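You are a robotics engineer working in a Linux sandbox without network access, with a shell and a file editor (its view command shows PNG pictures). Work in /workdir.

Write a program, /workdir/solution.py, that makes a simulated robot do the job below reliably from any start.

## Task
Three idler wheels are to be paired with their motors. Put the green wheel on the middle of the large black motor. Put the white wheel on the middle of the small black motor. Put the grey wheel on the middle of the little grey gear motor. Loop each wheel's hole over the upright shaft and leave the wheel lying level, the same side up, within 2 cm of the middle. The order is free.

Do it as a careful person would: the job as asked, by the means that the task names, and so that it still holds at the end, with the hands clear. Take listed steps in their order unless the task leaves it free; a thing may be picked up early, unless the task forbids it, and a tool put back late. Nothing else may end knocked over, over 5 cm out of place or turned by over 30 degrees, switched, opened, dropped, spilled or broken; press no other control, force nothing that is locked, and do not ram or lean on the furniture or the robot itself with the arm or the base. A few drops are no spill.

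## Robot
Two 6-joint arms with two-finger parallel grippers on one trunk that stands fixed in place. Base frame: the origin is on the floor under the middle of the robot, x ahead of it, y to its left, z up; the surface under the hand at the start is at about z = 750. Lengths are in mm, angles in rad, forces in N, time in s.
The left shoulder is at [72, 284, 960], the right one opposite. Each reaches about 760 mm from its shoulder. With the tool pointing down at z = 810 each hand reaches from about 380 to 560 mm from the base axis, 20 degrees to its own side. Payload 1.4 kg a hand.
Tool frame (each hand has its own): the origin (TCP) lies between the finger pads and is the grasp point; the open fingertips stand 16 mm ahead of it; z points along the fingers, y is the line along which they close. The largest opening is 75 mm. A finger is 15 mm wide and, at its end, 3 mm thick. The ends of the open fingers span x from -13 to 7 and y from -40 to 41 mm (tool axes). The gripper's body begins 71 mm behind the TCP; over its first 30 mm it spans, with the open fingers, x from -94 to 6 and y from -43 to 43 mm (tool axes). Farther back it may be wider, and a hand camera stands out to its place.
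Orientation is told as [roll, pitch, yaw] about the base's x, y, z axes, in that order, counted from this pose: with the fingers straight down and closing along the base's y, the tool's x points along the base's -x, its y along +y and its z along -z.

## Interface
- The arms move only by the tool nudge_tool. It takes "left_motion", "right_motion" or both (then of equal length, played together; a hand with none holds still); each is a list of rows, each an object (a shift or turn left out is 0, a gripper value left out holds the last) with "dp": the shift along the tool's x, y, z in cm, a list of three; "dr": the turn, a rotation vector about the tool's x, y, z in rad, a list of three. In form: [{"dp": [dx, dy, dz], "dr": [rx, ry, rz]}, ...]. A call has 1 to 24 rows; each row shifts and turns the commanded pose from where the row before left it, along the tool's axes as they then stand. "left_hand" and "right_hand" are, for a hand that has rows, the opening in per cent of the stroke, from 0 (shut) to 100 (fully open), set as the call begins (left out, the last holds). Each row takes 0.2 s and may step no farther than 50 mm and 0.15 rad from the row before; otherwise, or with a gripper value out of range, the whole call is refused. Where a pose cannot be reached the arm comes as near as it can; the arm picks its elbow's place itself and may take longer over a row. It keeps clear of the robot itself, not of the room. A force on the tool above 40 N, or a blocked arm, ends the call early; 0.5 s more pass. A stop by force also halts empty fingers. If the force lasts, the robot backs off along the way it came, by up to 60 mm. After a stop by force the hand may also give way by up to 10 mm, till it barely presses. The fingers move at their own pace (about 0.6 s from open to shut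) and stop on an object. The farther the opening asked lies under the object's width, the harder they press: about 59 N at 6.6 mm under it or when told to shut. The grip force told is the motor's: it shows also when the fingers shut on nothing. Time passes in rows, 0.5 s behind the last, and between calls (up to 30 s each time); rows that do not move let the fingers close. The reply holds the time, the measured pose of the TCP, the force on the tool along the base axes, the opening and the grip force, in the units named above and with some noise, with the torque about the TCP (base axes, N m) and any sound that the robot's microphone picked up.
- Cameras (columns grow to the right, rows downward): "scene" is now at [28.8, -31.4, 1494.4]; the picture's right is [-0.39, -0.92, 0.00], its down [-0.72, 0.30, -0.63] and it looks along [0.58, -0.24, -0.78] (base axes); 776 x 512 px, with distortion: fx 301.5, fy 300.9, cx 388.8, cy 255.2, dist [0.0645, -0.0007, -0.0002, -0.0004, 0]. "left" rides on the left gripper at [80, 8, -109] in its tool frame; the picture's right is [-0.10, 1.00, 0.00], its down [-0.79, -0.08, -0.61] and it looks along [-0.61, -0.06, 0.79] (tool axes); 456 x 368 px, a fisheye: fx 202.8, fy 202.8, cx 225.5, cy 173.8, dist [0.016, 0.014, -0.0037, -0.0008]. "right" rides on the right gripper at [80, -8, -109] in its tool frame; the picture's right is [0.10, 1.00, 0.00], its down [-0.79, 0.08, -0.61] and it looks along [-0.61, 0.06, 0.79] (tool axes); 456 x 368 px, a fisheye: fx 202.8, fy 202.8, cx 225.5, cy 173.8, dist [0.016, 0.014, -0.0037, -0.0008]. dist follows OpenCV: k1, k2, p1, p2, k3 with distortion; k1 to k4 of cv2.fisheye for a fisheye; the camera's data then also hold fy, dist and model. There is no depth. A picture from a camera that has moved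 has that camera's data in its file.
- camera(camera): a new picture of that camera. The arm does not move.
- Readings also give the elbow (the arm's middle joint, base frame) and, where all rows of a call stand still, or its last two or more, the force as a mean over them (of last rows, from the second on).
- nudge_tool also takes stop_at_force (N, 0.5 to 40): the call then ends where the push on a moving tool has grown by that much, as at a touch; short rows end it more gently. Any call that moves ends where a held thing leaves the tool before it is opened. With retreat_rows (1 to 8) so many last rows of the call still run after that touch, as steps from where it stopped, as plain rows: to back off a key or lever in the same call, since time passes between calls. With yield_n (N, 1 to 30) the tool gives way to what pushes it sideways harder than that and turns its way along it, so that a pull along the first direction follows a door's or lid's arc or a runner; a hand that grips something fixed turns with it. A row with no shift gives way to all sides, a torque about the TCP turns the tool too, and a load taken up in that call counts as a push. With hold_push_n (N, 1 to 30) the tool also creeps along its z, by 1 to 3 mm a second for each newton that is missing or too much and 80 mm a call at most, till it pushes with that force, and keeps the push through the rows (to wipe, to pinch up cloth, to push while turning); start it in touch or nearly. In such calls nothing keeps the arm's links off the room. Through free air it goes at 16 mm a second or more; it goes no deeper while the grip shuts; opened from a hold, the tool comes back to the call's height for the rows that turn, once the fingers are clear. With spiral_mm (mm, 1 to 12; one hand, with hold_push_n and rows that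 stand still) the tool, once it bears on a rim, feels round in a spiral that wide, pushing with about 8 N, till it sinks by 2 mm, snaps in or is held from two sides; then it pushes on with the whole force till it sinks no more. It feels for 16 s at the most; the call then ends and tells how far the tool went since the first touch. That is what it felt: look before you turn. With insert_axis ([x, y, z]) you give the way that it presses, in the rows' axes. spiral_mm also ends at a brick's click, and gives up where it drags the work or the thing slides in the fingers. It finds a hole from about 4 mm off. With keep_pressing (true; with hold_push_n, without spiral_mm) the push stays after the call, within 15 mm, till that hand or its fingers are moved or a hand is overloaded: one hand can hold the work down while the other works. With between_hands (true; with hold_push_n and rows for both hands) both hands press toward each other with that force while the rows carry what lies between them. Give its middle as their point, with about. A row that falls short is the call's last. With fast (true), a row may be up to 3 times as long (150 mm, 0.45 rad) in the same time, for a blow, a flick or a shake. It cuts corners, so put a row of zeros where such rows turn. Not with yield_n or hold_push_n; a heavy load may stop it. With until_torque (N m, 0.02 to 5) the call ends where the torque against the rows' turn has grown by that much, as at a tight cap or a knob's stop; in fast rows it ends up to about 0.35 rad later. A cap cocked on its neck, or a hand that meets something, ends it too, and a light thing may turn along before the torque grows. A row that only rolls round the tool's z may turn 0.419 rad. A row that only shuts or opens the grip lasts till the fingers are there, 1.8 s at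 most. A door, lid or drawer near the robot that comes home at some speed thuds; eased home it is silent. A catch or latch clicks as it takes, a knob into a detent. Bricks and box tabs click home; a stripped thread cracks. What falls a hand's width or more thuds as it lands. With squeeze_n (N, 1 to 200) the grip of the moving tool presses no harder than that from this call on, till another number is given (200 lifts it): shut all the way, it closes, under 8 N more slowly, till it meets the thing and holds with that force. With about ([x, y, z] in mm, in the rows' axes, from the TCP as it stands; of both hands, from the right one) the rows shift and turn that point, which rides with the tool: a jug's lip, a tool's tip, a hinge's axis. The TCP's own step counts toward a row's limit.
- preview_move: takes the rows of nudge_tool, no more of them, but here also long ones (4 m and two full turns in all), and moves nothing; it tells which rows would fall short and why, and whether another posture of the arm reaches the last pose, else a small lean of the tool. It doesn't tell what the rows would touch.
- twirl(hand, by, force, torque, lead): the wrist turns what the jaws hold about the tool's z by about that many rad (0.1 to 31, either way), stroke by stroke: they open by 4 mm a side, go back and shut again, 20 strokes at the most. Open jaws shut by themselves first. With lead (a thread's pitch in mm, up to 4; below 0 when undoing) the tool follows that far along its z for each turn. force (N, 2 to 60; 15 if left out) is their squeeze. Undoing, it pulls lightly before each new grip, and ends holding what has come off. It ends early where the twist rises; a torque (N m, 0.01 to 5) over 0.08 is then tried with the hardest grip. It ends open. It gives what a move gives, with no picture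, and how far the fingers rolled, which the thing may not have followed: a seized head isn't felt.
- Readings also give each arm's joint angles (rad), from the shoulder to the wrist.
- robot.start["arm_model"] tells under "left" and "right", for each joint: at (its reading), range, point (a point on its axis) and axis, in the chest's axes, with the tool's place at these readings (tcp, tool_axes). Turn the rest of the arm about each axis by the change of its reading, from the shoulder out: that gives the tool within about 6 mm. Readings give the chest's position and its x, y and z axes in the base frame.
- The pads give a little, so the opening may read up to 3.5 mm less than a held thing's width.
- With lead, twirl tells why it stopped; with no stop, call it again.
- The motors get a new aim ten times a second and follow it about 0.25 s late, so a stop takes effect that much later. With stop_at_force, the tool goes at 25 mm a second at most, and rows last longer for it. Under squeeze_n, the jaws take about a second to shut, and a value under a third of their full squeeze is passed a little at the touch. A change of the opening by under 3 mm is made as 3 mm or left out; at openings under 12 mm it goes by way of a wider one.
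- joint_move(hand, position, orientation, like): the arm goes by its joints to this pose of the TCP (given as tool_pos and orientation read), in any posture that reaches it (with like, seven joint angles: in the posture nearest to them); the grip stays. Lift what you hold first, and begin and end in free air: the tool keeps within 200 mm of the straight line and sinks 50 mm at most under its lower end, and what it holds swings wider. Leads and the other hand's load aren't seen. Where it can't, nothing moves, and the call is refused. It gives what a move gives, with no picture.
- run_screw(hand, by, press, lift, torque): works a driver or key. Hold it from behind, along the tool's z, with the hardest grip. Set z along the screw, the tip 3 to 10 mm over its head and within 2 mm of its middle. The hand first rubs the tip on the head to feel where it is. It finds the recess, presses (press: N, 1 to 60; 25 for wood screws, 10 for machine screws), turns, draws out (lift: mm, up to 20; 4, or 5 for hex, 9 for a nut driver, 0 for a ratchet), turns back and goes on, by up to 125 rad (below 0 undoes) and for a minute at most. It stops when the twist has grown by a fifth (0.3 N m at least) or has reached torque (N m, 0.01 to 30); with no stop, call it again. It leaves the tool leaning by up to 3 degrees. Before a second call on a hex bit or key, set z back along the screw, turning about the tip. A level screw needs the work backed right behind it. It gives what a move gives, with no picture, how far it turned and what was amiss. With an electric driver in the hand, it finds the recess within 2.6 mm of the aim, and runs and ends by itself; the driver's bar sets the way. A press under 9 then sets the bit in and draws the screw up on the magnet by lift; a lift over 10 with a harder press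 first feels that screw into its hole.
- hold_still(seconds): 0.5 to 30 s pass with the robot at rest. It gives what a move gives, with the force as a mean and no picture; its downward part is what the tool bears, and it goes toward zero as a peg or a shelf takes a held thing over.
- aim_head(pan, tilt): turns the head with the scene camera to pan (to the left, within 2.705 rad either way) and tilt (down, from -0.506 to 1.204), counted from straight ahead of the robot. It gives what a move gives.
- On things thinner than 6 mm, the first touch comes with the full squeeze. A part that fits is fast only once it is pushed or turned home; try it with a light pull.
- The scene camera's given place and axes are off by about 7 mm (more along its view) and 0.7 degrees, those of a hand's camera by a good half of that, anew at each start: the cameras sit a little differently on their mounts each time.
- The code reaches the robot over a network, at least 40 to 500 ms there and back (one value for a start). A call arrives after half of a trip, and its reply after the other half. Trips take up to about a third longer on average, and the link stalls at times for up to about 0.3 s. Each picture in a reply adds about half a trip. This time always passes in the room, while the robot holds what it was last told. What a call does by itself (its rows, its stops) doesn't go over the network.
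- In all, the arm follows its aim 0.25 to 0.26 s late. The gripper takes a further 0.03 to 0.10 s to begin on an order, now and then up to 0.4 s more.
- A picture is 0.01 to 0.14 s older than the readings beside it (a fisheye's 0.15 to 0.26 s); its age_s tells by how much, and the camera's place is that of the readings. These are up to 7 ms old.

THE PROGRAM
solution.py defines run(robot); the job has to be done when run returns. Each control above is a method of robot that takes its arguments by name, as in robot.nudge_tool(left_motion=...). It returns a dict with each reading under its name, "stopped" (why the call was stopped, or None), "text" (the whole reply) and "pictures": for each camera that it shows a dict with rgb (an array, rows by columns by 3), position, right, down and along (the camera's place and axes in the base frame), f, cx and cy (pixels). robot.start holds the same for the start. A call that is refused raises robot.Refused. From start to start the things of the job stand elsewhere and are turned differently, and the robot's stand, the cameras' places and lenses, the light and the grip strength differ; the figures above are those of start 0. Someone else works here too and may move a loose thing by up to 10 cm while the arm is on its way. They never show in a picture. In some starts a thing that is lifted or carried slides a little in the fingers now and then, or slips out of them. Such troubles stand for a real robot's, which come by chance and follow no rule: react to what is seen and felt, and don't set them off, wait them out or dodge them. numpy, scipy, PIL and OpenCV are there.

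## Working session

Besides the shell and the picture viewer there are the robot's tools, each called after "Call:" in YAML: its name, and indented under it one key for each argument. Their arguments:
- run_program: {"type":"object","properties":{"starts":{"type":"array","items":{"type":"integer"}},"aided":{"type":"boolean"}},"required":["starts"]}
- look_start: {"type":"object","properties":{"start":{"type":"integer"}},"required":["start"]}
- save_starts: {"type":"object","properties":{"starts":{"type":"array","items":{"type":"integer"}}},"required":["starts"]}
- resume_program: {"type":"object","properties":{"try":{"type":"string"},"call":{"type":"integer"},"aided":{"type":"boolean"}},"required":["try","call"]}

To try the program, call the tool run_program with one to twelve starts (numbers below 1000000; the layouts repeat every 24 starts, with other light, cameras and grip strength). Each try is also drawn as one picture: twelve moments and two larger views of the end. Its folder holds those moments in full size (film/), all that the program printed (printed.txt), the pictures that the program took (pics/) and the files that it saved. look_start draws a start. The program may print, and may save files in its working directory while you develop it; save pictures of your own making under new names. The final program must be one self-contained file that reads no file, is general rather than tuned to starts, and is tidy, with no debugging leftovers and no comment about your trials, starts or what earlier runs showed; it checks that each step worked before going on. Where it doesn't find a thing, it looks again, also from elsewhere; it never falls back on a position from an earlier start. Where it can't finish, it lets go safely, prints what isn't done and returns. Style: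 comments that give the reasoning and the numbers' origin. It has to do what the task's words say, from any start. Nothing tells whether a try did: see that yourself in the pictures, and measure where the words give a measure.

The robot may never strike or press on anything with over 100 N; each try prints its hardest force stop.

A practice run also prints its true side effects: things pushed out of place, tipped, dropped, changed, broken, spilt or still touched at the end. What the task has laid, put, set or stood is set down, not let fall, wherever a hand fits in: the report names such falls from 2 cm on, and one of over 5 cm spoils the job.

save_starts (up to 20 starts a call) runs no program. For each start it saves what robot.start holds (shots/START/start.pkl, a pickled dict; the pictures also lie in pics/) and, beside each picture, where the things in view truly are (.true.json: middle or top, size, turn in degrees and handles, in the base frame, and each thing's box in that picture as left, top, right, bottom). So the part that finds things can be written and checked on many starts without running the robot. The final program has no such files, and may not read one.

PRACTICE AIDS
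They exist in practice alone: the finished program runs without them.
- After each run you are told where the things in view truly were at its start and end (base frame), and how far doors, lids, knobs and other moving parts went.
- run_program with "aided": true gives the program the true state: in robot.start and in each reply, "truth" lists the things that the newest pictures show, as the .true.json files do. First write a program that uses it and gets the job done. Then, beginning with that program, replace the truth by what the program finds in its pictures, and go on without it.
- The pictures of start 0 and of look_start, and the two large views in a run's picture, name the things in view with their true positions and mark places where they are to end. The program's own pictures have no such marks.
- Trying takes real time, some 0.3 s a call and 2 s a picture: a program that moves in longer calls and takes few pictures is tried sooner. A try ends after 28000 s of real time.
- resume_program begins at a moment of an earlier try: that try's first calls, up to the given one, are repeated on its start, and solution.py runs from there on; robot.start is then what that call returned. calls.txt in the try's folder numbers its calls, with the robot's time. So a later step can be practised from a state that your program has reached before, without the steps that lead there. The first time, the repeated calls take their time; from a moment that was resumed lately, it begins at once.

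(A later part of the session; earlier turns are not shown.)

```bash
cd /workdir && sed -n 935,1345p solution.py
```

```text
                    return stance
        return None


# ------------------------------------------------------------------- the job

# A score of Picture.find is the product of four shares; 0.7 in each makes a find.
FOUND = 0.25
MOVED = 140  # how far off a moved thing may show: 10 cm and the cameras' errors
# Pixels that a part may stray in a hand picture over a long move, and over a short step.
FAR, NEAR = 14, 8
HEAD_VIEWS = ((0.0, 0.9), (0.45, 0.85), (-0.45, 0.85))  # pan and tilt
SQUEEZE = 45.0  # N; holds a wheel firmly against a push on its hole


def track(picture, part, pose, reach, **doubts):
    """A part's pose near where it just was; at least half its outline has to show."""
    seen = picture.follow(part, pose, reach, **doubts)
    if seen.quality < 0.5:
        raise OutOfSight(part)
    return seen.pose


class Job:
    def __init__(self, robot):
        self.robot, self.bench = robot, Bench()
        self.arms = [Arm(robot, "left"), Arm(robot, "right")]
        # The wheel that is held, the stance it was taken at, and its pose in the tool's frame.
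        self.wheel = self.taken_at = self.grip = None
        self.stance = None  # the one that an arm has last gone to

    # -- finding the parts

    def aim_head(self, view):
        self.robot.aim_head(pan=view[0], tilt=view[1])
        self.robot.hold_still(seconds=0.5)  # a picture is older than the readings

    def head_picture(self):
        return Picture(self.robot.camera(camera="scene")["pictures"]["scene"])

    def further_views(self):
        """Pictures from all round: with the head turned, then from above with each hand."""
        for view in HEAD_VIEWS:
            self.aim_head(view)
            yield self.head_picture()
        for arm in self.arms:
            for bearing in np.sign(arm.shoulder[1]) * np.array([0.2, -0.3, -0.8]):
                lookout = bearing, SWING_RADIUS, BENCH + 200
                arm.travel(arm.from_shoulder(lookout, grip_pose(0.25).R))
                yield arm.look()
            arm.park()

    def loose_parts(self):
        return [part for part in PARTS if part not in self.bench.finished]

    def spot(self, picture, parts, least=FOUND):
        """Score, part and pose of those parts that a picture shows; no two may share a place."""
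        bench, best = self.bench, {}
        finds = [(score * bench.credit(part, pose.t), part, pose)
                 for part in parts for score, pose in picture.find(part, bench.reach)]
        taken = [bench.places[part] for part in bench.finished]
        for score, part, pose in sorted(finds, key=lambda find: -find[0]):
            if score > least and part not in best and all(apart(pose.t, t) > 35 for t in taken):
                best[part] = score, part, pose
                taken.append(pose.t)
        return list(best.values())

    def note_all(self, picture, parts):
        poses = {part: pose for _, part, pose in self.spot(picture, parts)}
        for part, pose in poses.items():
            self.bench.note(part, pose)
        return poses

    def park(self):
        for arm in self.arms:
            arm.park()

    def search(self, parts):
        """Look all round until each part is seen well, and map its best sighting.
        Even a faint one is worth going to, as the hand checks it before it acts."""
        best = dict.fromkeys(parts, 0.0)
        for picture in self.further_views():
            for score, part, pose in self.spot(picture, self.loose_parts(), FOUND / 2):
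                if part in best and score > best[part]:
                    best[part] = score
                    self.bench.note(part, pose)
            if min(best.values()) > 1.5 * FOUND:
                break
        self.park()
        self.aim_head(HEAD_VIEWS[0])

    def survey(self):
        """Map the bench with the head; search for what that does not show."""
        bench = self.bench
        self.park()
        self.aim_head(HEAD_VIEWS[0])
        overview = self.head_picture()
        self.check_finished(overview)
        poses = self.note_all(overview, self.loose_parts())
        missing = [part for part in PARTS if part not in bench.places]
        if missing:
            self.search(missing)
        for part, place in bench.places.items():
            overview.hide(part, poses.get(part, Pose(np.eye(3), place)))
        bench.map_obstacles(overview)

    def check_finished(self, picture):
        """Follow the finished pairs, and reopen one that has come apart."""
        bench = self.bench
        for wheel, motor in MOTOR_OF.items():
            if wheel not in bench.finished:
                continue
            seen = [pose.t for score, pose in picture.find(wheel, bench.reach, motor.seat)
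                    if score > FOUND / 2]
            if any(apart(place, bench.places[wheel]) < 20 for place in seen):
                continue
            if any(score > FOUND for score, _ in picture.find(motor, bench.reach)):
                print(f"The {wheel.name} is no longer on the {motor.name}.")
                bench.finished -= {wheel, motor}
                del bench.places[wheel], bench.places[motor]
            elif seen:
                bench.places[wheel], bench.places[motor] = seen[0], at_height(seen[0], BENCH)

    def find_near(self, picture, part, stance):
        """The part's pose in a hand picture, if it still stands at the stance."""
        found = picture.find(part, Grid(stance.place, MOVED, MOVED))
        # Six degrees of misreading and the head's own error come to 45 mm; it
        # may be more where a part keeps seeming moved.
        doubt = 45 + 20 * len(self.bench.failures_at(stance.place))
        for score, pose in found:
            # Where the head saw it, half the score will do.
            if apart(pose.t, stance.place) < doubt and score > max(FOUND, found[0][0]) / 2:
                return pose
        if found and found[0][0] > FOUND:
            print(f"The {part.name} is not where it was mapped.")
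            self.bench.note(part, found[0][1])
        else:
            self.bench.strike_off(part)
        return None

    def others_moved(self, ignored):
        """Look with the head whether the parts round about still stand as mapped."""
        moved, places = False, self.bench.places
        mapped = [part for part in self.loose_parts() if part in places]
        for _, part, pose in self.spot(self.head_picture(), mapped):
            if part is not ignored and 30 < apart(pose.t, places[part]) < MOVED:
                print(f"The {part.name} is not where it was mapped.")
                self.bench.note(part, pose)
                moved = True
        return moved

    # -- taking a wheel

    def go_to(self, stance):
        self.stance = stance
        stance.arm.travel(stance.look)

    def reach_round(self, wheel, stance, pose):
        """Lower the open fingers to both sides of the wheel; returns its pose."""
        arm, held_up = stance.arm, 0.0

        def gripping(height):
            frame = heading_frame(pose.t, stance.heading, pose.up)
            return frame @ stance.grip.shifted(height * UP)

        # Short steps at the end: the arm follows each only to a few millimetres.
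        for count, (height, step) in enumerate([(50, 25), (20, 12), (6, 8)] + [(0, 5)] * 5):
            arm.move(gripping(height), step)
            pose = track(arm.look(), wheel, pose, FAR)
            ahead, aside, above = (arm.tool.t - gripping(0).t) @ turn(stance.heading * UP)
            # The pads are 15 mm wide, the rim 12 high, the jaws 19 wider than the wheel.
            slack = 1.0 if count < 5 else 1.6
            if abs(ahead) < 3 * slack and abs(aside) < 7 and above < 2.5 * slack:
                return pose
            if height < wheel.height:
                held_up += above - height
            if held_up > 16:  # more than friction explains: a finger stands on something
                break
        raise Setback(f"the fingers did not get round the {wheel.name}")

    def pick(self, wheel, stance):
        arm = stance.arm
        self.go_to(stance)
        pose = self.find_near(arm.look(), wheel, stance)
        if pose is None or self.others_moved(wheel):
            raise Setback(f"the bench has changed on the way to the {wheel.name}")
        pose = self.reach_round(wheel, stance, pose)
        self.wheel, self.taken_at, self.grip = wheel, stance, arm.tool.inverse() @ pose
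        self.grip.t[1] = 0  # the jaws bring it to their middle
        del self.bench.places[wheel]
        arm.set_fingers(0, squeeze_n=SQUEEZE)
        self.look_at_load(arm)

    def look_at_load(self, arm):
        """A hand picture with the held wheel measured anew, as it may slide, and hidden."""
        if not arm.holds_wheel:
            raise Setback(f"the {self.wheel.name} is not in the fingers")
        picture = arm.look()
        pose = track(picture, self.wheel, arm.tool @ self.grip, FAR, tilt_doubt=0.15)
        self.grip = arm.tool.inverse() @ pose
        picture.hide(self.wheel, pose)
        return picture

    def holding_at(self, stance, place, up):
        """The tool's pose that has the held wheel's hole at a place, lying as planned."""
        forward = np.cross([0, 1, 0], self.grip.up)
        forward /= length(forward)
        held = Pose(np.c_[forward, np.cross(self.grip.up, forward), self.grip.up], self.grip.t)
        return heading_frame(place, stance.heading, up) @ nose_up(stance.tilt) @ held.inverse()

    # -- putting it on its motor

    def carry_to(self, motor, stance):
        """Bring the wheel before its motor, wherever that now stands;
        returns the stance and the motor's pose."""
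        arm, bench = stance.arm, self.bench
        dearest = max(12, stance.cost + 5)  # beyond this, a new grip is the safer way
        for _ in range(4):
            self.go_to(stance)
            pose = self.find_near(self.look_at_load(arm), motor, stance)
            if pose is None:
                bench.failed.append(stance)
            elif not self.others_moved(motor):
                return stance, pose
            if motor not in bench.places:
                arm.withdraw()
                if not (self.note_all(self.head_picture(), [motor])
                        or self.note_all(self.look_at_load(arm), [motor])):
                    break
            options = bench.stances(arm, motor, bench.places[motor], [stance.pitch], {motor})
            stance = next((s for s in options if s.cost < dearest and s.in_reach), None)
            if stance is None:
                break
        raise Setback(f"the {motor.name} is not to be reached with this grip")

    def at_ease(self, motor, stance, pose):
        """The hand may find a motor 2 cm farther off than planned; more tilt
        then keeps the elbow bent, as far as the camera has room."""
        tilted = [Stance(stance.arm, motor, stance.place, stance.heading, stance.pitch, tilt)
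                  for tilt in TILTS if tilt > stance.tilt]
        options = [stance] + [s for s in tilted if s.camera[2] > BENCH + 35]
        tip = pose @ [motor.shaft_x, 0, motor.height]
        spare = stance.arm.postures([self.holding_at(s, tip, pose.up) for s in options])[1]
        return options[np.argmax(np.minimum(spare, EASY_REACH))]

    def lower(self, motor, stance, pose, aim):
        """Bring the wheel down the shaft's line, shifted by `aim`, in short steps.

        Returns whether it has reached its seat, and the motor's pose. The force
        reading is too rough for this; a touch shows in that the wheel stays
        behind the command, which presses with about 1.5 N for each millimetre.
        """
        arm, side = stance.arm, turn(stance.heading * UP)[:, 1]
        # A tilted wheel meets the motor's edge before its hole is down.
        down_at = 1.0 + 0.55 * motor.radius * stance.tilt
        pressed, waits, expected = 0.0, 0, 0.0
        for _ in range(30):
            way = pose @ [motor.shaft_x, 0, motor.seat] + aim - (arm.tool @ self.grip).t
            to_seat = -way @ pose.up
            to_tip = to_seat - (motor.height - motor.seat)
            aside = way + to_seat * pose.up
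            at_seat = to_seat < down_at + 4
            touching = at_seat or -4 < to_tip < 2
            pressed = max(pressed + to_seat - expected, 0) if to_tip < 2 else 0.0
            # 10 N are firm enough at tip or seat; between them friction may take more.
            if to_seat < down_at or pressed > (6.5 if touching else 16):
                return at_seat and length(aside) < 2 * BORE, pose
            # A sideways move in touch would drag the motor along.
            shift = np.zeros(3) if touching else 0.7 * aside
            if to_tip > 9:
                down = min(to_tip - 5, 7)
                # The first joint sticks most; it is eased into line while there is room.
                if to_tip < 24 and abs(aside @ side) > 0.45 * motor.play and waits < 8:
                    down, waits = 0.5, waits + 1
                    shift += 0.4 * np.sign(aside @ side) * side
            elif to_tip > 2 and length(aside) > 0.7 * motor.play:
                down = 1.5  # always downward, so that no joint has to turn back
            elif to_tip > -4:
                down = max(to_tip, 0) + 3.5
            else:
                down = min(to_seat + 1, 10)
            arm.move(arm.tool.shifted(shift - down * pose.up), 5)
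            expected = to_seat - down
            # Close up the wheel hides much of the motor, so earlier pictures have more say.
            tilt_doubt, yaw_doubt = (0.05, 0.3) if to_tip > 22 else (0.01, 0.03)
            pose = track(self.look_at_load(arm), motor, pose, NEAR,
                         height_doubt=1.0, tilt_doubt=tilt_doubt, yaw_doubt=yaw_doubt)
        return False, pose

    def thread(self, motor, stance, pose):
        """Get the wheel over the shaft and onto its seat; returns the motor's pose."""
        arm, stance = stance.arm, self.at_ease(motor, stance, pose)
        inward = -turn(arm.bearing(pose.t) * UP)[:, 0]
        # Pressing lets the soft arm slide outward by a millimetre or two, so it
        # aims short. After a miss it tries nearer and farther, by shares of the play.
        for short in 1.1 + motor.play * np.array([0, 0.75, -0.65, 0, -1]):
            for height, step in ((45, 20), (28, 10)):
                over_shaft = pose @ [motor.shaft_x, 0, motor.height + height]
                arm.move(self.holding_at(stance, over_shaft, pose.up), step)
                pose = track(self.look_at_load(arm), motor, pose, FAR)
            seated, pose = self.lower(motor, stance, pose, short * inward)
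            if seated:
                return pose
            arm.swing_up(45)
        raise Setback(f"the {self.wheel.name} did not go over the shaft")

    def bring_on(self, motor, stance):
        """Carry and thread, and go after a motor that is moved meanwhile; returns its pose."""
        for _ in range(3):
            stance, pose = self.carry_to(motor, stance)
            try:
                return self.thread(motor, stance, pose)
            except Setback as reason:
                if not stance.arm.holds_wheel:
                    return pose  # it has slipped out, perhaps onto its seat
                if not (isinstance(reason, OutOfSight) and reason.part is motor):
                    raise
        raise OutOfSight(motor)

    def let_go(self, arm):
        arm.set_fingers(100)
        self.wheel = None

    def place(self, wheel, stance):
        """Put the held wheel on its motor, and check from above how it lies."""
        motor, arm, bench = MOTOR_OF[wheel], stance.arm, self.bench
        pose = self.bring_on(motor, stance)
        self.let_go(arm)
        arm.rise(arm.tool.t[2] + 35)
        seat = Pose(pose.R, pose @ [motor.shaft_x, 0, motor.seat])
        lying = seat.inverse() @ track(arm.look(), wheel, seat, FAR, tilt_doubt=0.15)
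        # The task allows 20 mm, less the hub's offset; on a shaft's tip it would lie 15 higher.
        if length(lying.t[:2]) > 15 or abs(lying.t[2]) > 9 or angle_between(lying.up, UP) > 0.15:
            raise Setback(f"the {wheel.name} does not lie level on the {motor.name}")
        bench.finished |= {wheel, motor}
        bench.places[wheel] = bench.places[motor] + seat.t - pose.t
        print(f"The {wheel.name} lies on the {motor.name}.")

    # -- the whole

    def lay_down(self, arm):
        """Set the held wheel on bare bench, by feel."""
        stance = self.bench.free_spot(arm, self.wheel, self.taken_at.pitch) or self.taken_at
        self.go_to(stance)
        arm.move(self.holding_at(stance, stance.frame @ (30 * UP), UP), 15)
        # At 16 mm a second, 20 rows cover the 30 mm and the arm's misreading.
        arm.send([{}] * 20, hold_push_n=3, insert_axis=(-UP @ arm.tool.R).tolist())
        self.bench.note(self.wheel, stance.frame)
        self.let_go(arm)

    def free_hands(self):
        for arm in self.arms:
            if self.wheel and arm.holds_wheel:
                self.lay_down(arm)
            elif not arm.is_open:
                self.let_go(arm)

    def next_plan(self):
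        """The wheel that is easiest now, with its two stances."""
        bench = self.bench
        plans = [plan for wheel, motor in MOTOR_OF.items()
                 if wheel not in bench.finished and wheel in bench.places and motor in bench.places
                 for plan in bench.plans(self.arms, wheel)]
        for cost, wheel, pick, put in sorted(plans, key=lambda plan: plan[0]):
            # At a cost of 60 the hand would be well inside something.
            if cost < 60 and pick.in_reach and (put is None or put.in_reach):
                return wheel, pick, put
        return None

    def do_round(self):
        """Look the bench over and move one wheel; False when there is none to move."""
        self.free_hands()
        self.survey()
        plan = self.next_plan()
        if plan is None:
            return False
        wheel, pick, put = plan
        self.pick(wheel, pick)
        if put:
            self.place(wheel, put)
        return True

    def clear_away(self):
        self.free_hands()
        self.park()
        return False

    def repeat(self, step, most):
        """Repeat a step, through setbacks, until it has nothing more to do."""
        for _ in range(most):
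            try:
                if not step():
                    return
            except (Setback, self.robot.Refused) as reason:
                print(f"Setback: {reason}.")
                # Whatever went wrong, the next plan should come from another side.
                if self.stance:
                    self.bench.failed.append(self.stance)
                self.stance = None


def run(robot):
    job = Job(robot)
    # Three rounds and a last look do the job; the others are for setbacks.
    job.repeat(job.do_round, 14)
    if job.loose_parts():  # things may have been moved during the last search
        job.repeat(job.do_round, 4)
    job.repeat(job.clear_away, 3)
    for wheel, motor in MOTOR_OF.items():
        if wheel not in job.bench.finished:
            print(f"Not done: the {wheel.name} is not on the {motor.name}.")
```

Call:
run_program:
  starts: [212,213,214,215,216,217,218,219,220,221,222,223]

```text
start 212: the program ran to its end; ended at 192 s after 175 calls; force stops 0; side effects: none; picture: runs/025_start212/film.png
truly, at the start (base frame, mm): green idler wheel middle [444.0, -243.0, 756.0], turned -41.0 degrees; large stepper motor middle [374.0, -407.0, 775.0], turned -96.0 degrees; white idler wheel middle [294.0, -115.0, 756.0], turned 46.0 degrees; small stepper motor marked x middle [543.0, -167.0, 770.0], turned -147.0 degrees; grey idler wheel middle [384.0, -93.0, 756.0], turned 120.0 degrees; small gear motor middle [509.0, -67.0, 763.0], turned 20.0 degrees; tight bore of the white idler wheel middle [294.0, -115.0, 758.0], slid to 0.0 (shut 0.0, open 5.0); large stepper motor shaft middle [374.0, -402.0, 809.0], turned to 0.0 degrees (shut 0.0, open 360.0); boom signal wire middle [535.0, -433.0, 980.0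]; boom servo wire middle [547.0, -438.0, 966.0]; boom forearm middle [517.0, -508.0, 1056.0], turned to 0.0 degrees (shut 0.0, open 25.0); yellow motor strap middle [344.0, -361.0, 752.0], turned 58.0 degrees; brown prototype board middle [350.0, -287.0, 752.0], turned 59.0 degrees; boom upper link middle [512.0, -539.0, 987.0], turned to -0.0 degrees (shut 0.0, open 20.0); black cable clip middle [334.0, -229.0, 755.0], turned 63.0 degrees; boom video cable middle [581.0, -444.0, 980.0]
truly, at the end (base frame, mm): green idler wheel middle [373.0, -401.0, 807.0], turned -67.0 degrees; large stepper motor middle [374.0, -407.0, 775.0], turned -96.0 degrees; white idler wheel middle [546.0, -165.0, 796.0], turned 10.0 degrees; small stepper motor marked x middle [543.0, -167.0, 770.0], turned -147.0 degrees; grey idler wheel middle [510.0, -66.0, 779.0], turned 114.0 degrees; small gear motor middle [510.0, -67.0, 763.0], turned 20.0 degrees; large stepper motor shaft middle [374.0, -402.0, 809.0], turned to 0.0 degrees (shut 0.0, open 360.0); yellow motor strap middle [344.0, -361.0, 752.0], turned 58.0 degrees; boom upper link middle [512.0, -539.0, 987.0], turned to -0.0 degrees (shut 0.0, open 20.0); boom forearm middle [517.0, -508.0, 1056.0], turned to 0.0 degrees (shut 0.0, open 25.0); brown prototype board middle [350.0, -287.0, 752.0], turned 59.0 degrees; boom signal wire middle [535.0, -433.0, 980.0]; boom servo wire middle [547.0, -438.0, 966.0]; black cable clip middle [334.0, -229.0, 755.0], turned 63.0 degrees; water bottle middle [310.0, -800.0, 854.0], turned 90.0 degrees; boom turntable middle [557.0, -449.0, 852.0], turned to -0.0 degrees (shut 0.0, open 20.0)
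truly, parts that move: tight bore of the white idler wheel slides from 0 (shut) to 5 (open) mm: 0 at the start, 0 to 0 on the way, 0 at the end; large stepper motor shaft turns from 0 (shut) to 360 (open) degrees: 0 at the start, 0 to 0 on the way, 0 at the end; boom forearm turns from 0 (shut) to 25 (open) degrees: 0 at the start, 0 to 0 on the way, 0 at the end; boom upper link turns from 0 (shut) to 20 (open) degrees: -0 at the start, -0 to -0 on the way, -0 at the end; boom turntable turns from 0 (shut) to 20 (open) degrees: -0 at the start, -0 to -0 on the way, -0 at the end; tight bore of the green idler wheel slides from 0 (shut) to 5 (open) mm: 0 at the start, 0 to 0 on the way, 0 at the end; shaft of the small stepper motor marked x turns from 0 (shut) to 360 (open) degrees: -0 at the start, -0 to -0 on the way, -0 at the end; tight bore of the grey idler wheel slides from 0 (shut) to 5 (open) mm: 0 at the start, 0 to 0 on the way, 0 at the end
The green wheel lies on the large motor.
The grey wheel lies on the gear motor.
The white wheel lies on the small motor.

start 213: the program ran to its end; ended at 330 s after 230 calls; force stops 0; side effects: none; picture: runs/025_start213/film.png
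truly, at the start (base frame, mm): green idler wheel middle [455.0, -109.0, 756.0], turned -172.0 degrees; large stepper motor middle [342.0, -210.0, 775.0], turned 72.0 degrees; white idler wheel middle [479.0, 38.0, 756.0], turned -164.0 degrees; small stepper motor marked x middle [575.0, -115.0, 770.0], turned 72.0 degrees; grey idler wheel middle [364.0, 265.0, 756.0], turned -85.0 degrees; small gear motor middle [591.0, 81.0, 763.0], turned 137.0 degrees; large stepper motor shaft middle [341.0, -214.0, 809.0], turned to 0.0 degrees (shut 0.0, open 360.0); black cable clip middle [351.0, -4.0, 755.0], turned 63.0 degrees; yellow motor strap middle [365.0, -138.0, 752.0], turned 63.0 degrees; brown prototype board middle [366.0, -62.0, 752.0], turned 59.0 degrees; boom signal wire middle [585.0, -333.0, 980.0]; boom servo wire middle [597.0, -338.0, 966.0]; boom forearm middle [567.0, -408.0, 1056.0], turned to 0.0 degrees (shut 0.0, open 25.0); boom video cable middle [631.0, -344.0, 980.0]; boom upper link middle [562.0, -439.0, 987.0], turned to -0.0 degrees (shut 0.0, open 20.0); boom turntable middle [607.0, -349.0, 852.0], turned to -0.0 degrees (shut 0.0, open 20.0)
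truly, at the end (base frame, mm): green idler wheel middle [339.0, -214.0, 807.0], turned -144.0 degrees; large stepper motor middle [342.0, -210.0, 775.0], turned 72.0 degrees; white idler wheel middle [572.0, -119.0, 796.0], turned 163.0 degrees; small stepper motor marked x middle [575.0, -115.0, 770.0], turned 72.0 degrees; grey idler wheel middle [597.0, 76.0, 779.0], turned -101.0 degrees; small gear motor middle [597.0, 78.0, 763.0], turned 139.0 degrees; bottle cap middle [360.0, -700.0, 966.0], turned 90.0 degrees; water bottle middle [360.0, -700.0, 854.0], turned 90.0 degrees; tight bore of the green idler wheel middle [339.0, -214.0, 809.0], slid to 0.0 (shut 0.0, open 5.0); large stepper motor shaft middle [341.0, -214.0, 809.0], turned to -0.0 degrees (shut 0.0, open 360.0); boom upper link middle [562.0, -439.0, 987.0], turned to -0.0 degrees (shut 0.0, open 20.0); boom forearm middle [567.0, -408.0, 1056.0], turned to 0.0 degrees (shut 0.0, open 25.0); boom signal wire middle [585.0, -333.0, 980.0]; boom servo wire middle [597.0, -338.0, 966.0]; yellow motor strap middle [365.0, -138.0, 752.0], turned 63.0 degrees; boom turntable middle [607.0, -349.0, 852.0], turned to -0.0 degrees (shut 0.0, open 20.0)
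truly, parts that move: large stepper motor shaft turns from 0 (shut) to 360 (open) degrees: 0 at the start, 0 to 0 on the way, -0 at the end; boom forearm turns from 0 (shut) to 25 (open) degrees: 0 at the start, 0 to 0 on the way, 0 at the end; boom upper link turns from 0 (shut) to 20 (open) degrees: -0 at the start, -0 to -0 on the way, -0 at the end; boom turntable turns from 0 (shut) to 20 (open) degrees: -0 at the start, -0 to -0 on the way, -0 at the end; camera head turns from 0 (shut) to 40 (open) degrees: 0 at the start, 0 to 0 on the way, 0 at the end; tight bore of the green idler wheel slides from 0 (shut) to 5 (open) mm: 0 at the start, 0 to 0 on the way, 0 at the end; tight bore of the white idler wheel slides from 0 (shut) to 5 (open) mm: 0 at the start, 0 to 0 on the way, 0 at the end; tight bore of the grey idler wheel slides from 0 (shut) to 5 (open) mm: 0 at the start, 0 to 0 on the way, 0 at the end
Setback: the green wheel is not where it just was.
The grey wheel lies on the gear motor.
The white wheel lies on the small motor.
The green wheel lies on the large motor.

start 214: the program ran to its end; ended at 292 s after 198 calls; force stops 0; side effects: none; picture: runs/025_start214/film.png
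truly, at the start (base frame, mm): green idler wheel middle [552.0, -118.0, 756.0], turned 113.0 degrees; large stepper motor middle [340.0, -165.0, 775.0], turned -107.0 degrees; white idler wheel middle [362.0, 174.0, 756.0], turned 170.0 degrees; small stepper motor marked x middle [635.0, 93.0, 770.0], turned -62.0 degrees; grey idler wheel middle [472.0, 258.0, 756.0], turned -1.0 degrees; small gear motor middle [589.0, 219.0, 763.0], turned -92.0 degrees; boom upper link middle [512.0, -489.0, 987.0], turned to -0.0 degrees (shut 0.0, open 20.0); tight bore of the white idler wheel middle [362.0, 174.0, 758.0], slid to 0.0 (shut 0.0, open 5.0); boom forearm middle [517.0, -458.0, 1056.0], turned to 0.0 degrees (shut 0.0, open 25.0); boom signal wire middle [535.0, -383.0, 980.0]; boom servo wire middle [547.0, -388.0, 966.0]; black cable clip middle [334.0, 54.0, 755.0], turned 63.0 degrees; boom video cable middle [581.0, -394.0, 980.0]; boom turntable middle [557.0, -399.0, 852.0], turned to -0.0 degrees (shut 0.0, open 20.0); bottle cap middle [310.0, -750.0, 966.0], turned 90.0 degrees; brown prototype board middle [350.0, -4.0, 752.0], turned 59.0 degrees
truly, at the end (base frame, mm): green idler wheel middle [339.0, -160.0, 807.0], turned 120.0 degrees; large stepper motor middle [340.0, -165.0, 775.0], turned -107.0 degrees; white idler wheel middle [632.0, 98.0, 796.0], turned 174.0 degrees; small stepper motor marked x middle [635.0, 93.0, 770.0], turned -62.0 degrees; grey idler wheel middle [595.0, 218.0, 779.0], turned -4.0 degrees; small gear motor middle [592.0, 218.0, 763.0], turned -92.0 degrees; boom upper link middle [512.0, -489.0, 987.0], turned to -0.0 degrees (shut 0.0, open 20.0); water bottle middle [310.0, -750.0, 854.0], turned 90.0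 degrees; boom forearm middle [517.0, -458.0, 1056.0], turned to 0.0 degrees (shut 0.0, open 25.0); boom signal wire middle [535.0, -383.0, 980.0]; boom servo wire middle [547.0, -388.0, 966.0]; tight bore of the green idler wheel middle [339.0, -160.0, 809.0], slid to 0.0 (shut 0.0, open 5.0); large stepper motor shaft middle [341.0, -160.0, 809.0], turned to -0.0 degrees (shut 0.0, open 360.0); boom turntable middle [557.0, -399.0, 852.0], turned to -0.0 degrees (shut 0.0, open 20.0); boom video cable middle [581.0, -394.0, 980.0]; red link wire middle [567.0, -542.0, 822.0]
truly, parts that move: boom upper link turns from 0 (shut) to 20 (open) degrees: -0 at the start, -0 to -0 on the way, -0 at the end; tight bore of the white idler wheel slides from 0 (shut) to 5 (open) mm: 0 at the start, 0 to 0 on the way, 0 at the end; boom forearm turns from 0 (shut) to 25 (open) degrees: 0 at the start, 0 to 0 on the way, 0 at the end; boom turntable turns from 0 (shut) to 20 (open) degrees: -0 at the start, -0 to -0 on the way, -0 at the end; large stepper motor shaft turns from 0 (shut) to 360 (open) degrees: 0 at the start, 0 to 0 on the way, -0 at the end; tight bore of the grey idler wheel slides from 0 (shut) to 5 (open) mm: 0 at the start, 0 to 0 on the way, 0 at the end; gear motor shaft turns from 0 (shut) to 360 (open) degrees: 0 at the start, 0 to 0 on the way, 0 at the end; shaft of the small stepper motor marked x turns from 0 (shut) to 360 (open) degrees: 0 at the start, 0 to 0 on the way, -0 at the end
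The white wheel lies on the small motor.
The grey wheel lies on the gear motor.
The green wheel lies on the large motor.

start 215: the program ran to its end; ended at 254 s after 176 calls; force stops 0; side effects: none; picture: runs/025_start215/film.png
truly, at the start (base frame, mm): green idler wheel middle [569.0, -238.0, 756.0], turned 32.0 degrees; large stepper motor middle [378.0, -320.0, 775.0], turned 38.0 degrees; white idler wheel middle [396.0, 16.0, 756.0], turned 157.0 degrees; small stepper motor marked x middle [561.0, -49.0, 770.0], turned -83.0 degrees; grey idler wheel middle [408.0, 118.0, 756.0], turned -30.0 degrees; small gear motor middle [551.0, 68.0, 763.0], turned 22.0 degrees; large stepper motor shaft middle [374.0, -323.0, 809.0], turned to 0.0 degrees (shut 0.0, open 360.0); yellow motor strap middle [348.0, -254.0, 752.0], turned 63.0 degrees; brown prototype board middle [350.0, -178.0, 752.0], turned 59.0 degrees; black cable clip middle [334.0, -120.0, 755.0], turned 63.0 degrees; boom signal wire middle [535.0, -333.0, 980.0]; boom servo wire middle [547.0, -338.0, 966.0]; boom turntable middle [557.0, -349.0, 852.0], turned to -0.0 degrees (shut 0.0, open 20.0); boom upper link middle [512.0, -439.0, 987.0], turned to -0.0 degrees (shut 0.0, open 20.0); boom video cable middle [581.0, -344.0, 980.0]; boom forearm middle [517.0, -408.0, 1056.0], turned to 0.0 degrees (shut 0.0, open 25.0)
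truly, at the end (base frame, mm): green idler wheel middle [376.0, -323.0, 807.0], turned 93.0 degrees; large stepper motor middle [378.0, -320.0, 775.0], turned 38.0 degrees; white idler wheel middle [558.0, -44.0, 796.0], turned 178.0 degrees; small stepper motor marked x middle [561.0, -49.0, 770.0], turned -83.0 degrees; grey idler wheel middle [550.0, 70.0, 779.0], turned -28.0 degrees; small gear motor middle [551.0, 68.0, 763.0], turned 22.0 degrees; bottle cap middle [310.0, -700.0, 966.0], turned 90.0 degrees; large stepper motor shaft middle [374.0, -323.0, 809.0], turned to -0.0 degrees (shut 0.0, open 360.0); tight bore of the green idler wheel middle [376.0, -323.0, 809.0], slid to 0.0 (shut 0.0, open 5.0); water bottle middle [310.0, -700.0, 854.0], turned 90.0 degrees; boom upper link middle [512.0, -439.0, 987.0], turned to -0.0 degrees (shut 0.0, open 20.0); boom forearm middle [517.0, -408.0, 1056.0], turned to 0.0 degrees (shut 0.0, open 25.0); yellow motor strap middle [348.0, -254.0, 752.0], turned 63.0 degrees; boom signal wire middle [535.0, -333.0, 980.0]; boom servo wire middle [547.0, -338.0, 966.0]; brown prototype board middle [350.0, -178.0, 752.0], turned 59.0 degrees
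truly, parts that move: large stepper motor shaft turns from 0 (shut) to 360 (open) degrees: 0 at the start, 0 to 0 on the way, -0 at the end; boom turntable turns from 0 (shut) to 20 (open) degrees: -0 at the start, -0 to -0 on the way, -0 at the end; boom upper link turns from 0 (shut) to 20 (open) degrees: -0 at the start, -0 to -0 on the way, -0 at the end; boom forearm turns from 0 (shut) to 25 (open) degrees: 0 at the start, 0 to 0 on the way, 0 at the end; gear motor shaft turns from 0 (shut) to 360 (open) degrees: 0 at the start, 0 to 0 on the way, -0 at the end; tight bore of the grey idler wheel slides from 0 (shut) to 5 (open) mm: 0 at the start, 0 to 0 on the way, 0 at the end; tight bore of the white idler wheel slides from 0 (shut) to 5 (open) mm: 0 at the start, 0 to 0 on the way, 0 at the end; shaft of the small stepper motor marked x turns from 0 (shut) to 360 (open) degrees: -0 at the start, -0 to -0 on the way, -0 at the end
The grey wheel lies on the gear motor.
The white wheel lies on the small motor.
The green wheel lies on the large motor.

start 216: the program ran to its end; ended at 345 s after 220 calls; force stops 0; side effects: none; picture: runs/025_start216/film.png
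truly, at the start (base frame, mm): green idler wheel middle [578.0, -292.0, 756.0], turned 134.0 degrees; large stepper motor middle [343.0, -439.0, 775.0], turned -86.0 degrees; white idler wheel middle [455.0, -235.0, 756.0], turned -161.0 degrees; small stepper motor marked x middle [655.0, -190.0, 770.0], turned -94.0 degrees; grey idler wheel middle [456.0, -127.0, 756.0], turned 88.0 degrees; small gear motor middle [618.0, 26.0, 763.0], turned 99.0 degrees; brown prototype board middle [350.0, -267.0, 752.0], turned 59.0 degrees; black cable clip middle [334.0, -209.0, 755.0], turned 63.0 degrees; yellow motor strap middle [348.0, -343.0, 752.0], turned 63.0 degrees; large stepper motor shaft middle [343.0, -435.0, 809.0], turned to 0.0 degrees (shut 0.0, open 360.0); tight bore of the white idler wheel middle [455.0, -235.0, 758.0], slid to 0.0 (shut 0.0, open 5.0); boom signal wire middle [535.0, -383.0, 980.0]; boom servo wire middle [547.0, -388.0, 966.0]; tight bore of the grey idler wheel middle [456.0, -127.0, 758.0], slid to 0.0 (shut 0.0, open 5.0); boom forearm middle [517.0, -458.0, 1056.0], turned to 0.0 degrees (shut 0.0, open 25.0); boom upper link middle [512.0, -489.0, 987.0], turned to -0.0 degrees (shut 0.0, open 20.0)
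truly, at the end (base frame, mm): green idler wheel middle [342.0, -434.0, 807.0], turned 165.0 degrees; large stepper motor middle [343.0, -439.0, 775.0], turned -86.0 degrees; white idler wheel middle [655.0, -185.0, 796.0], turned -161.0 degrees; small stepper motor marked x middle [655.0, -190.0, 770.0], turned -94.0 degrees; grey idler wheel middle [620.0, 24.0, 779.0], turned 126.0 degrees; small gear motor middle [620.0, 24.0, 763.0], turned 98.0 degrees; tight bore of the green idler wheel middle [342.0, -434.0, 809.0], slid to 0.0 (shut 0.0, open 5.0); large stepper motor shaft middle [343.0, -435.0, 809.0], turned to -0.0 degrees (shut 0.0, open 360.0); yellow motor strap middle [348.0, -343.0, 752.0], turned 63.0 degrees; boom upper link middle [512.0, -489.0, 987.0], turned to -0.0 degrees (shut 0.0, open 20.0); boom forearm middle [517.0, -458.0, 1056.0], turned to 0.0 degrees (shut 0.0, open 25.0); water bottle middle [310.0, -750.0, 854.0], turned 90.0 degrees; brown prototype board middle [350.0, -267.0, 752.0], turned 59.0 degrees; boom signal wire middle [535.0, -383.0, 980.0]; boom servo wire middle [547.0, -388.0, 966.0]; black cable clip middle [334.0, -209.0, 755.0], turned 63.0 degrees
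truly, parts that move: large stepper motor shaft turns from 0 (shut) to 360 (open) degrees: 0 at the start, 0 to 0 on the way, -0 at the end; tight bore of the white idler wheel slides from 0 (shut) to 5 (open) mm: 0 at the start, 0 to 0 on the way, 0 at the end; tight bore of the grey idler wheel slides from 0 (shut) to 5 (open) mm: 0 at the start, 0 to 0 on the way, 0 at the end; boom forearm turns from 0 (shut) to 25 (open) degrees: 0 at the start, 0 to 0 on the way, 0 at the end; boom upper link turns from 0 (shut) to 20 (open) degrees: -0 at the start, -0 to -0 on the way, -0 at the end; boom turntable turns from 0 (shut) to 20 (open) degrees: -0 at the start, -0 to -0 on the way, -0 at the end; gear motor shaft turns from 0 (shut) to 360 (open) degrees: 0 at the start, 0 to 0 on the way, -0 at the end; tight bore of the green idler wheel slides from 0 (shut) to 5 (open) mm: 0 at the start, 0 to 0 on the way, 0 at the end
Setback: the grey wheel is not where it just was.
The grey wheel lies on the gear motor.
The white wheel lies on the small motor.
The green wheel lies on the large motor.

start 217: the program ran to its end; ended at 280 s after 215 calls; force stops 0; side effects: none; picture: runs/025_start217/film.png
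truly, at the start (base frame, mm): green idler wheel middle [576.0, -126.0, 756.0], turned -7.0 degrees; large stepper motor middle [325.0, 47.0, 775.0], turned 91.0 degrees; white idler wheel middle [467.0, 89.0, 756.0], turned 73.0 degrees; small stepper motor marked x middle [575.0, -48.0, 770.0], turned 46.0 degrees; grey idler wheel middle [522.0, 275.0, 756.0], turned 162.0 degrees; small gear motor middle [673.0, 133.0, 763.0], turned 83.0 degrees; bottle cap middle [360.0, -700.0, 966.0], turned 90.0 degrees; boom upper link middle [562.0, -439.0, 987.0], turned to -0.0 degrees (shut 0.0, open 20.0); large stepper motor shaft middle [325.0, 43.0, 809.0], turned to 0.0 degrees (shut 0.0, open 360.0); water bottle middle [360.0, -700.0, 854.0], turned 90.0 degrees; boom forearm middle [567.0, -408.0, 1056.0], turned to 0.0 degrees (shut 0.0, open 25.0); black cable clip middle [384.0, 58.0, 755.0], turned 63.0 degrees; boom signal wire middle [585.0, -333.0, 980.0]; red link wire middle [617.0, -492.0, 822.0]; boom servo wire middle [597.0, -338.0, 966.0]; short grey cable middle [605.0, -411.0, 812.0]
truly, at the end (base frame, mm): green idler wheel middle [327.0, 42.0, 807.0], turned 12.0 degrees; large stepper motor middle [325.0, 48.0, 775.0], turned 91.0 degrees; white idler wheel middle [570.0, -49.0, 796.0], turned 67.0 degrees; small stepper motor marked x middle [575.0, -48.0, 770.0], turned 46.0 degrees; grey idler wheel middle [674.0, 132.0, 779.0], turned 149.0 degrees; small gear motor middle [675.0, 133.0, 763.0], turned 84.0 degrees; water bottle middle [360.0, -700.0, 854.0], turned 90.0 degrees; boom upper link middle [562.0, -439.0, 987.0], turned to -0.0 degrees (shut 0.0, open 20.0); boom forearm middle [567.0, -408.0, 1056.0], turned to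 0.0 degrees (shut 0.0, open 25.0); boom signal wire middle [585.0, -333.0, 980.0]; boom servo wire middle [597.0, -338.0, 966.0]; boom turntable middle [607.0, -349.0, 852.0], turned to -0.0 degrees (shut 0.0, open 20.0); red link wire middle [617.0, -492.0, 822.0]; black base cable middle [598.0, -435.0, 781.0]
truly, parts that move: boom upper link turns from 0 (shut) to 20 (open) degrees: -0 at the start, -0 to -0 on the way, -0 at the end; large stepper motor shaft turns from 0 (shut) to 360 (open) degrees: 0 at the start, 0 to 0 on the way, -0 at the end; boom forearm turns from 0 (shut) to 25 (open) degrees: 0 at the start, 0 to 0 on the way, 0 at the end; boom turntable turns from 0 (shut) to 20 (open) degrees: -0 at the start, -0 to -0 on the way, -0 at the end; tight bore of the grey idler wheel slides from 0 (shut) to 5 (open) mm: 0 at the start, 0 to 0 on the way, 0 at the end; tight bore of the white idler wheel slides from 0 (shut) to 5 (open) mm: 0 at the start, 0 to 0 on the way, 0 at the end; gear motor shaft turns from 0 (shut) to 360 (open) degrees: 0 at the start, 0 to 0 on the way, 0 at the end; shaft of the small stepper motor marked x turns from 0 (shut) to 360 (open) degrees: 0 at the start, 0 to 0 on the way, 0 at the end
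The white wheel lies on the small motor.
The grey wheel lies on the gear motor.
The green wheel lies on the large motor.

start 218: the program ran to its end; ended at 203 s after 183 calls; force stops 0; side effects: none; picture: runs/025_start218/film.png
truly, at the start (base frame, mm): green idler wheel middle [456.0, -265.0, 756.0], turned -8.0 degrees; large stepper motor middle [367.0, -276.0, 775.0], turned 164.0 degrees; white idler wheel middle [408.0, -85.0, 756.0], turned -11.0 degrees; small stepper motor marked x middle [585.0, -86.0, 770.0], turned -155.0 degrees; grey idler wheel middle [421.0, 163.0, 756.0], turned 171.0 degrees; small gear motor middle [520.0, 108.0, 763.0], turned -27.0 degrees; large stepper motor shaft middle [371.0, -277.0, 809.0], turned to 0.0 degrees (shut 0.0, open 360.0); yellow motor strap middle [348.0, -206.0, 752.0], turned 63.0 degrees; brown prototype board middle [350.0, -130.0, 752.0], turned 59.0 degrees; boom signal wire middle [535.0, -333.0, 980.0]; black cable clip middle [334.0, -72.0, 755.0], turned 63.0 degrees; gear motor shaft middle [521.0, 110.0, 783.0], turned to 0.0 degrees (shut 0.0, open 360.0); boom servo wire middle [547.0, -338.0, 966.0]; boom video cable middle [581.0, -344.0, 980.0]; boom turntable middle [557.0, -349.0, 852.0], turned to -0.0 degrees (shut 0.0, open 20.0); boom forearm middle [517.0, -408.0, 1056.0], turned to 0.0 degrees (shut 0.0, open 25.0)
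truly, at the end (base frame, mm): green idler wheel middle [369.0, -277.0, 807.0], turned 20.0 degrees; large stepper motor middle [367.0, -276.0, 775.0], turned 164.0 degrees; white idler wheel middle [588.0, -84.0, 796.0], turned -21.0 degrees; small stepper motor marked x middle [585.0, -86.0, 770.0], turned -156.0 degrees; grey idler wheel middle [523.0, 109.0, 779.0], turned 168.0 degrees; small gear motor middle [521.0, 108.0, 763.0], turned -27.0 degrees; water bottle middle [310.0, -700.0, 854.0], turned 90.0 degrees; tight bore of the green idler wheel middle [369.0, -277.0, 809.0], slid to 0.0 (shut 0.0, open 5.0); large stepper motor shaft middle [371.0, -277.0, 809.0], turned to 0.0 degrees (shut 0.0, open 360.0); boom upper link middle [512.0, -439.0, 987.0], turned to -0.0 degrees (shut 0.0, open 20.0); boom forearm middle [517.0, -408.0, 1056.0], turned to 0.0 degrees (shut 0.0, open 25.0); boom signal wire middle [535.0, -333.0, 980.0]; boom servo wire middle [547.0, -338.0, 966.0]; yellow motor strap middle [348.0, -206.0, 752.0], turned 63.0 degrees; boom turntable middle [557.0, -349.0, 852.0], turned to -0.0 degrees (shut 0.0, open 20.0); red link wire middle [567.0, -492.0, 822.0]
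truly, parts that move: large stepper motor shaft turns from 0 (shut) to 360 (open) degrees: 0 at the start, 0 to 0 on the way, 0 at the end; gear motor shaft turns from 0 (shut) to 360 (open) degrees: 0 at the start, 0 to 0 on the way, -0 at the end; boom turntable turns from 0 (shut) to 20 (open) degrees: -0 at the start, -0 to -0 on the way, -0 at the end; boom forearm turns from 0 (shut) to 25 (open) degrees: 0 at the start, 0 to 0 on the way, 0 at the end; boom upper link turns from 0 (shut) to 20 (open) degrees: -0 at the start, -0 to -0 on the way, -0 at the end; camera head turns from 0 (shut) to 40 (open) degrees: 0 at the start, 0 to 0 on the way, 0 at the end; tight bore of the white idler wheel slides from 0 (shut) to 5 (open) mm: 0 at the start, 0 to 0 on the way, 0 at the end; tight bore of the green idler wheel slides from 0 (shut) to 5 (open) mm: 0 at the start, 0 to 0 on the way, 0 at the end
The white wheel lies on the small motor.
The grey wheel lies on the gear motor.
The green wheel lies on the large motor.

start 219: the program ran to its end; ended at 244 s after 177 calls; force stops 0; side effects: none; picture: runs/025_start219/film.png
truly, at the start (base frame, mm): green idler wheel middle [617.0, 306.0, 756.0], turned 21.0 degrees; large stepper motor middle [567.0, 135.0, 775.0], turned 23.0 degrees; white idler wheel middle [402.0, 416.0, 756.0], turned 23.0 degrees; small stepper motor marked x middle [539.0, 400.0, 770.0], turned -30.0 degrees; grey idler wheel middle [242.0, 369.0, 756.0], turned 5.0 degrees; small gear motor middle [489.0, 535.0, 763.0], turned -81.0 degrees; tight bore of the grey idler wheel middle [242.0, 369.0, 758.0], slid to 0.0 (shut 0.0, open 5.0); black cable clip middle [386.0, 228.0, 755.0], turned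 108.0 degrees; brown prototype board middle [438.0, 198.0, 752.0], turned 104.0 degrees; gear motor shaft middle [490.0, 535.0, 783.0], turned to 0.0 degrees (shut 0.0, open 360.0); yellow motor strap middle [491.0, 143.0, 752.0], turned 108.0 degrees; large stepper motor shaft middle [563.0, 133.0, 809.0], turned to 0.0 degrees (shut 0.0, open 360.0); lens focus ring middle [706.0, 385.0, 1041.0], turned to 0.0 degrees (shut 0.0, open 120.0); boom signal wire middle [684.0, 213.0, 980.0]; camera head middle [712.0, 339.0, 1034.0], turned to 0.0 degrees (shut 0.0, open 40.0); boom servo wire middle [697.0, 218.0, 966.0]
truly, at the end (base frame, mm): green idler wheel middle [562.0, 132.0, 807.0], turned 17.0 degrees; large stepper motor middle [567.0, 135.0, 775.0], turned 23.0 degrees; white idler wheel middle [536.0, 402.0, 796.0], turned 16.0 degrees; small stepper motor marked x middle [539.0, 400.0, 770.0], turned -30.0 degrees; grey idler wheel middle [493.0, 537.0, 779.0], turned -45.0 degrees; small gear motor middle [490.0, 536.0, 763.0], turned -81.0 degrees; gear motor shaft middle [492.0, 536.0, 783.0], turned to 0.0 degrees (shut 0.0, open 360.0); tight bore of the grey idler wheel middle [493.0, 537.0, 782.0], slid to 0.0 (shut 0.0, open 5.0); black cable clip middle [386.0, 228.0, 755.0], turned 108.0 degrees; shaft of the small stepper motor marked x middle [535.0, 402.0, 800.0], turned to 0.0 degrees (shut 0.0, open 360.0); tight bore of the white idler wheel middle [536.0, 402.0, 798.0], slid to 0.0 (shut 0.0, open 5.0); brown prototype board middle [438.0, 198.0, 752.0], turned 104.0 degrees
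truly, parts that move: tight bore of the grey idler wheel slides from 0 (shut) to 5 (open) mm: 0 at the start, 0 to 0 on the way, 0 at the end; gear motor shaft turns from 0 (shut) to 360 (open) degrees: 0 at the start, 0 to 0 on the way, 0 at the end; large stepper motor shaft turns from 0 (shut) to 360 (open) degrees: 0 at the start, 0 to 0 on the way, 0 at the end; lens focus ring turns from 0 (shut) to 120 (open) degrees: 0 at the start, 0 to 0 on the way, 0 at the end; camera head turns from 0 (shut) to 40 (open) degrees: 0 at the start, 0 to 0 on the way, 0 at the end; press lever turns from 0 (shut) to 125 (open) degrees: -0 at the start, -0 to -0 on the way, -0 at the end; press ram slides from 0 (shut) to 34 (open) mm: 0 at the start, 0 to 0 on the way, 0 at the end; tight bore of the white idler wheel slides from 0 (shut) to 5 (open) mm: 0 at the start, 0 to 0 on the way, 0 at the end
The white wheel lies on the small motor.
The green wheel lies on the large motor.
The grey wheel lies on the gear motor.

start 220: the program ran to its end; ended at 232 s after 201 calls; force stops 0; side effects: none; picture: runs/025_start220/film.png
truly, at the start (base frame, mm): green idler wheel middle [622.0, -296.0, 756.0], turned -91.0 degrees; large stepper motor middle [377.0, -355.0, 775.0], turned -36.0 degrees; white idler wheel middle [407.0, -88.0, 756.0], turned -67.0 degrees; small stepper motor marked x middle [611.0, -185.0, 770.0], turned 28.0 degrees; grey idler wheel middle [580.0, 77.0, 756.0], turned -152.0 degrees; small gear motor middle [674.0, -1.0, 763.0], turned 15.0 degrees; large stepper motor shaft middle [373.0, -352.0, 809.0], turned to 0.0 degrees (shut 0.0, open 360.0); bottle cap middle [410.0, -750.0, 966.0], turned 90.0 degrees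; black cable clip middle [434.0, -187.0, 755.0], turned 63.0 degrees; water bottle middle [410.0, -750.0, 854.0], turned 90.0 degrees; brown prototype board middle [450.0, -245.0, 752.0], turned 59.0 degrees; gear motor shaft middle [674.0, 1.0, 783.0], turned to 0.0 degrees (shut 0.0, open 360.0); yellow motor strap middle [448.0, -321.0, 752.0], turned 63.0 degrees; boom upper link middle [612.0, -489.0, 987.0], turned to -0.0 degrees (shut 0.0, open 20.0); boom forearm middle [617.0, -458.0, 1056.0], turned to 0.0 degrees (shut 0.0, open 25.0); boom signal wire middle [635.0, -383.0, 980.0]
truly, at the end (base frame, mm): green idler wheel middle [373.0, -351.0, 807.0], turned -89.0 degrees; large stepper motor middle [377.0, -355.0, 775.0], turned -36.0 degrees; white idler wheel middle [607.0, -186.0, 796.0], turned -87.0 degrees; small stepper motor marked x middle [611.0, -185.0, 770.0], turned 28.0 degrees; grey idler wheel middle [678.0, 2.0, 779.0], turned -162.0 degrees; small gear motor middle [677.0, 0.0, 763.0], turned 15.0 degrees; large stepper motor shaft middle [373.0, -352.0, 809.0], turned to -0.0 degrees (shut 0.0, open 360.0); tight bore of the green idler wheel middle [373.0, -351.0, 809.0], slid to 0.0 (shut 0.0, open 5.0); bottle cap middle [410.0, -750.0, 966.0], turned 90.0 degrees; yellow motor strap middle [448.0, -321.0, 752.0], turned 63.0 degrees; water bottle middle [410.0, -750.0, 854.0], turned 90.0 degrees; brown prototype board middle [450.0, -245.0, 752.0], turned 59.0 degrees; boom upper link middle [612.0, -489.0, 987.0], turned to -0.0 degrees (shut 0.0, open 20.0); boom forearm middle [617.0, -458.0, 1056.0], turned to 0.0 degrees (shut 0.0, open 25.0); black cable clip middle [434.0, -187.0, 755.0], turned 63.0 degrees; boom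 signal wire middle [635.0, -383.0, 980.0]
truly, parts that move: large stepper motor shaft turns from 0 (shut) to 360 (open) degrees: 0 at the start, 0 to 0 on the way, -0 at the end; gear motor shaft turns from 0 (shut) to 360 (open) degrees: 0 at the start, 0 to 0 on the way, 0 at the end; boom upper link turns from 0 (shut) to 20 (open) degrees: -0 at the start, -0 to -0 on the way, -0 at the end; boom forearm turns from 0 (shut) to 25 (open) degrees: 0 at the start, 0 to 0 on the way, 0 at the end; boom turntable turns from 0 (shut) to 20 (open) degrees: -0 at the start, -0 to -0 on the way, -0 at the end; tight bore of the white idler wheel slides from 0 (shut) to 5 (open) mm: 0 at the start, 0 to 0 on the way, 0 at the end; shaft of the small stepper motor marked x turns from 0 (shut) to 360 (open) degrees: -0 at the start, -0 to -0 on the way, 0 at the end; tight bore of the green idler wheel slides from 0 (shut) to 5 (open) mm: 0 at the start, 0 to 0 on the way, 0 at the end
The white wheel lies on the small motor.
Setback: the green wheel is not where it just was.
The green wheel lies on the large motor.
The grey wheel lies on the gear motor.

start 221: the program ran to its end; ended at 205 s after 177 calls; force stops 0; side effects: none; picture: runs/025_start221/film.png
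truly, at the start (base frame, mm): green idler wheel middle [482.0, -32.0, 756.0], turned -23.0 degrees; large stepper motor middle [329.0, 45.0, 775.0], turned -20.0 degrees; white idler wheel middle [515.0, 207.0, 756.0], turned 137.0 degrees; small stepper motor marked x middle [607.0, 219.0, 770.0], turned 52.0 degrees; grey idler wheel middle [512.0, 480.0, 756.0], turned 127.0 degrees; small gear motor middle [598.0, 296.0, 763.0], turned 90.0 degrees; boom upper link middle [562.0, -439.0, 987.0], turned to -0.0 degrees (shut 0.0, open 20.0); boom signal wire middle [585.0, -333.0, 980.0]; boom forearm middle [567.0, -408.0, 1056.0], turned to 0.0 degrees (shut 0.0, open 25.0); boom servo wire middle [597.0, -338.0, 966.0]; boom turntable middle [607.0, -349.0, 852.0], turned to -0.0 degrees (shut 0.0, open 20.0); black cable clip middle [384.0, 143.0, 755.0], turned 63.0 degrees; boom video cable middle [631.0, -344.0, 980.0]; black base cable middle [598.0, -435.0, 781.0]; large stepper motor shaft middle [325.0, 46.0, 809.0], turned to 0.0 degrees (shut 0.0, open 360.0); grey motor cable middle [619.0, -446.0, 816.0]
truly, at the end (base frame, mm): green idler wheel middle [324.0, 47.0, 807.0], turned -30.0 degrees; large stepper motor middle [329.0, 45.0, 775.0], turned -20.0 degrees; white idler wheel middle [605.0, 216.0, 796.0], turned 127.0 degrees; small stepper motor marked x middle [607.0, 219.0, 770.0], turned 52.0 degrees; grey idler wheel middle [598.0, 295.0, 779.0], turned 61.0 degrees; small gear motor middle [599.0, 296.0, 763.0], turned 90.0 degrees; bottle cap middle [360.0, -700.0, 966.0], turned 90.0 degrees; water bottle middle [360.0, -700.0, 854.0], turned 90.0 degrees; boom upper link middle [562.0, -439.0, 987.0], turned to -0.0 degrees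 (shut 0.0, open 20.0); boom forearm middle [567.0, -408.0, 1056.0], turned to 0.0 degrees (shut 0.0, open 25.0); boom signal wire middle [585.0, -333.0, 980.0]; boom servo wire middle [597.0, -338.0, 966.0]; black cable clip middle [384.0, 143.0, 755.0], turned 63.0 degrees; boom turntable middle [607.0, -349.0, 852.0], turned to -0.0 degrees (shut 0.0, open 20.0); black base cable middle [598.0, -435.0, 781.0]; red link wire middle [617.0, -492.0, 822.0]
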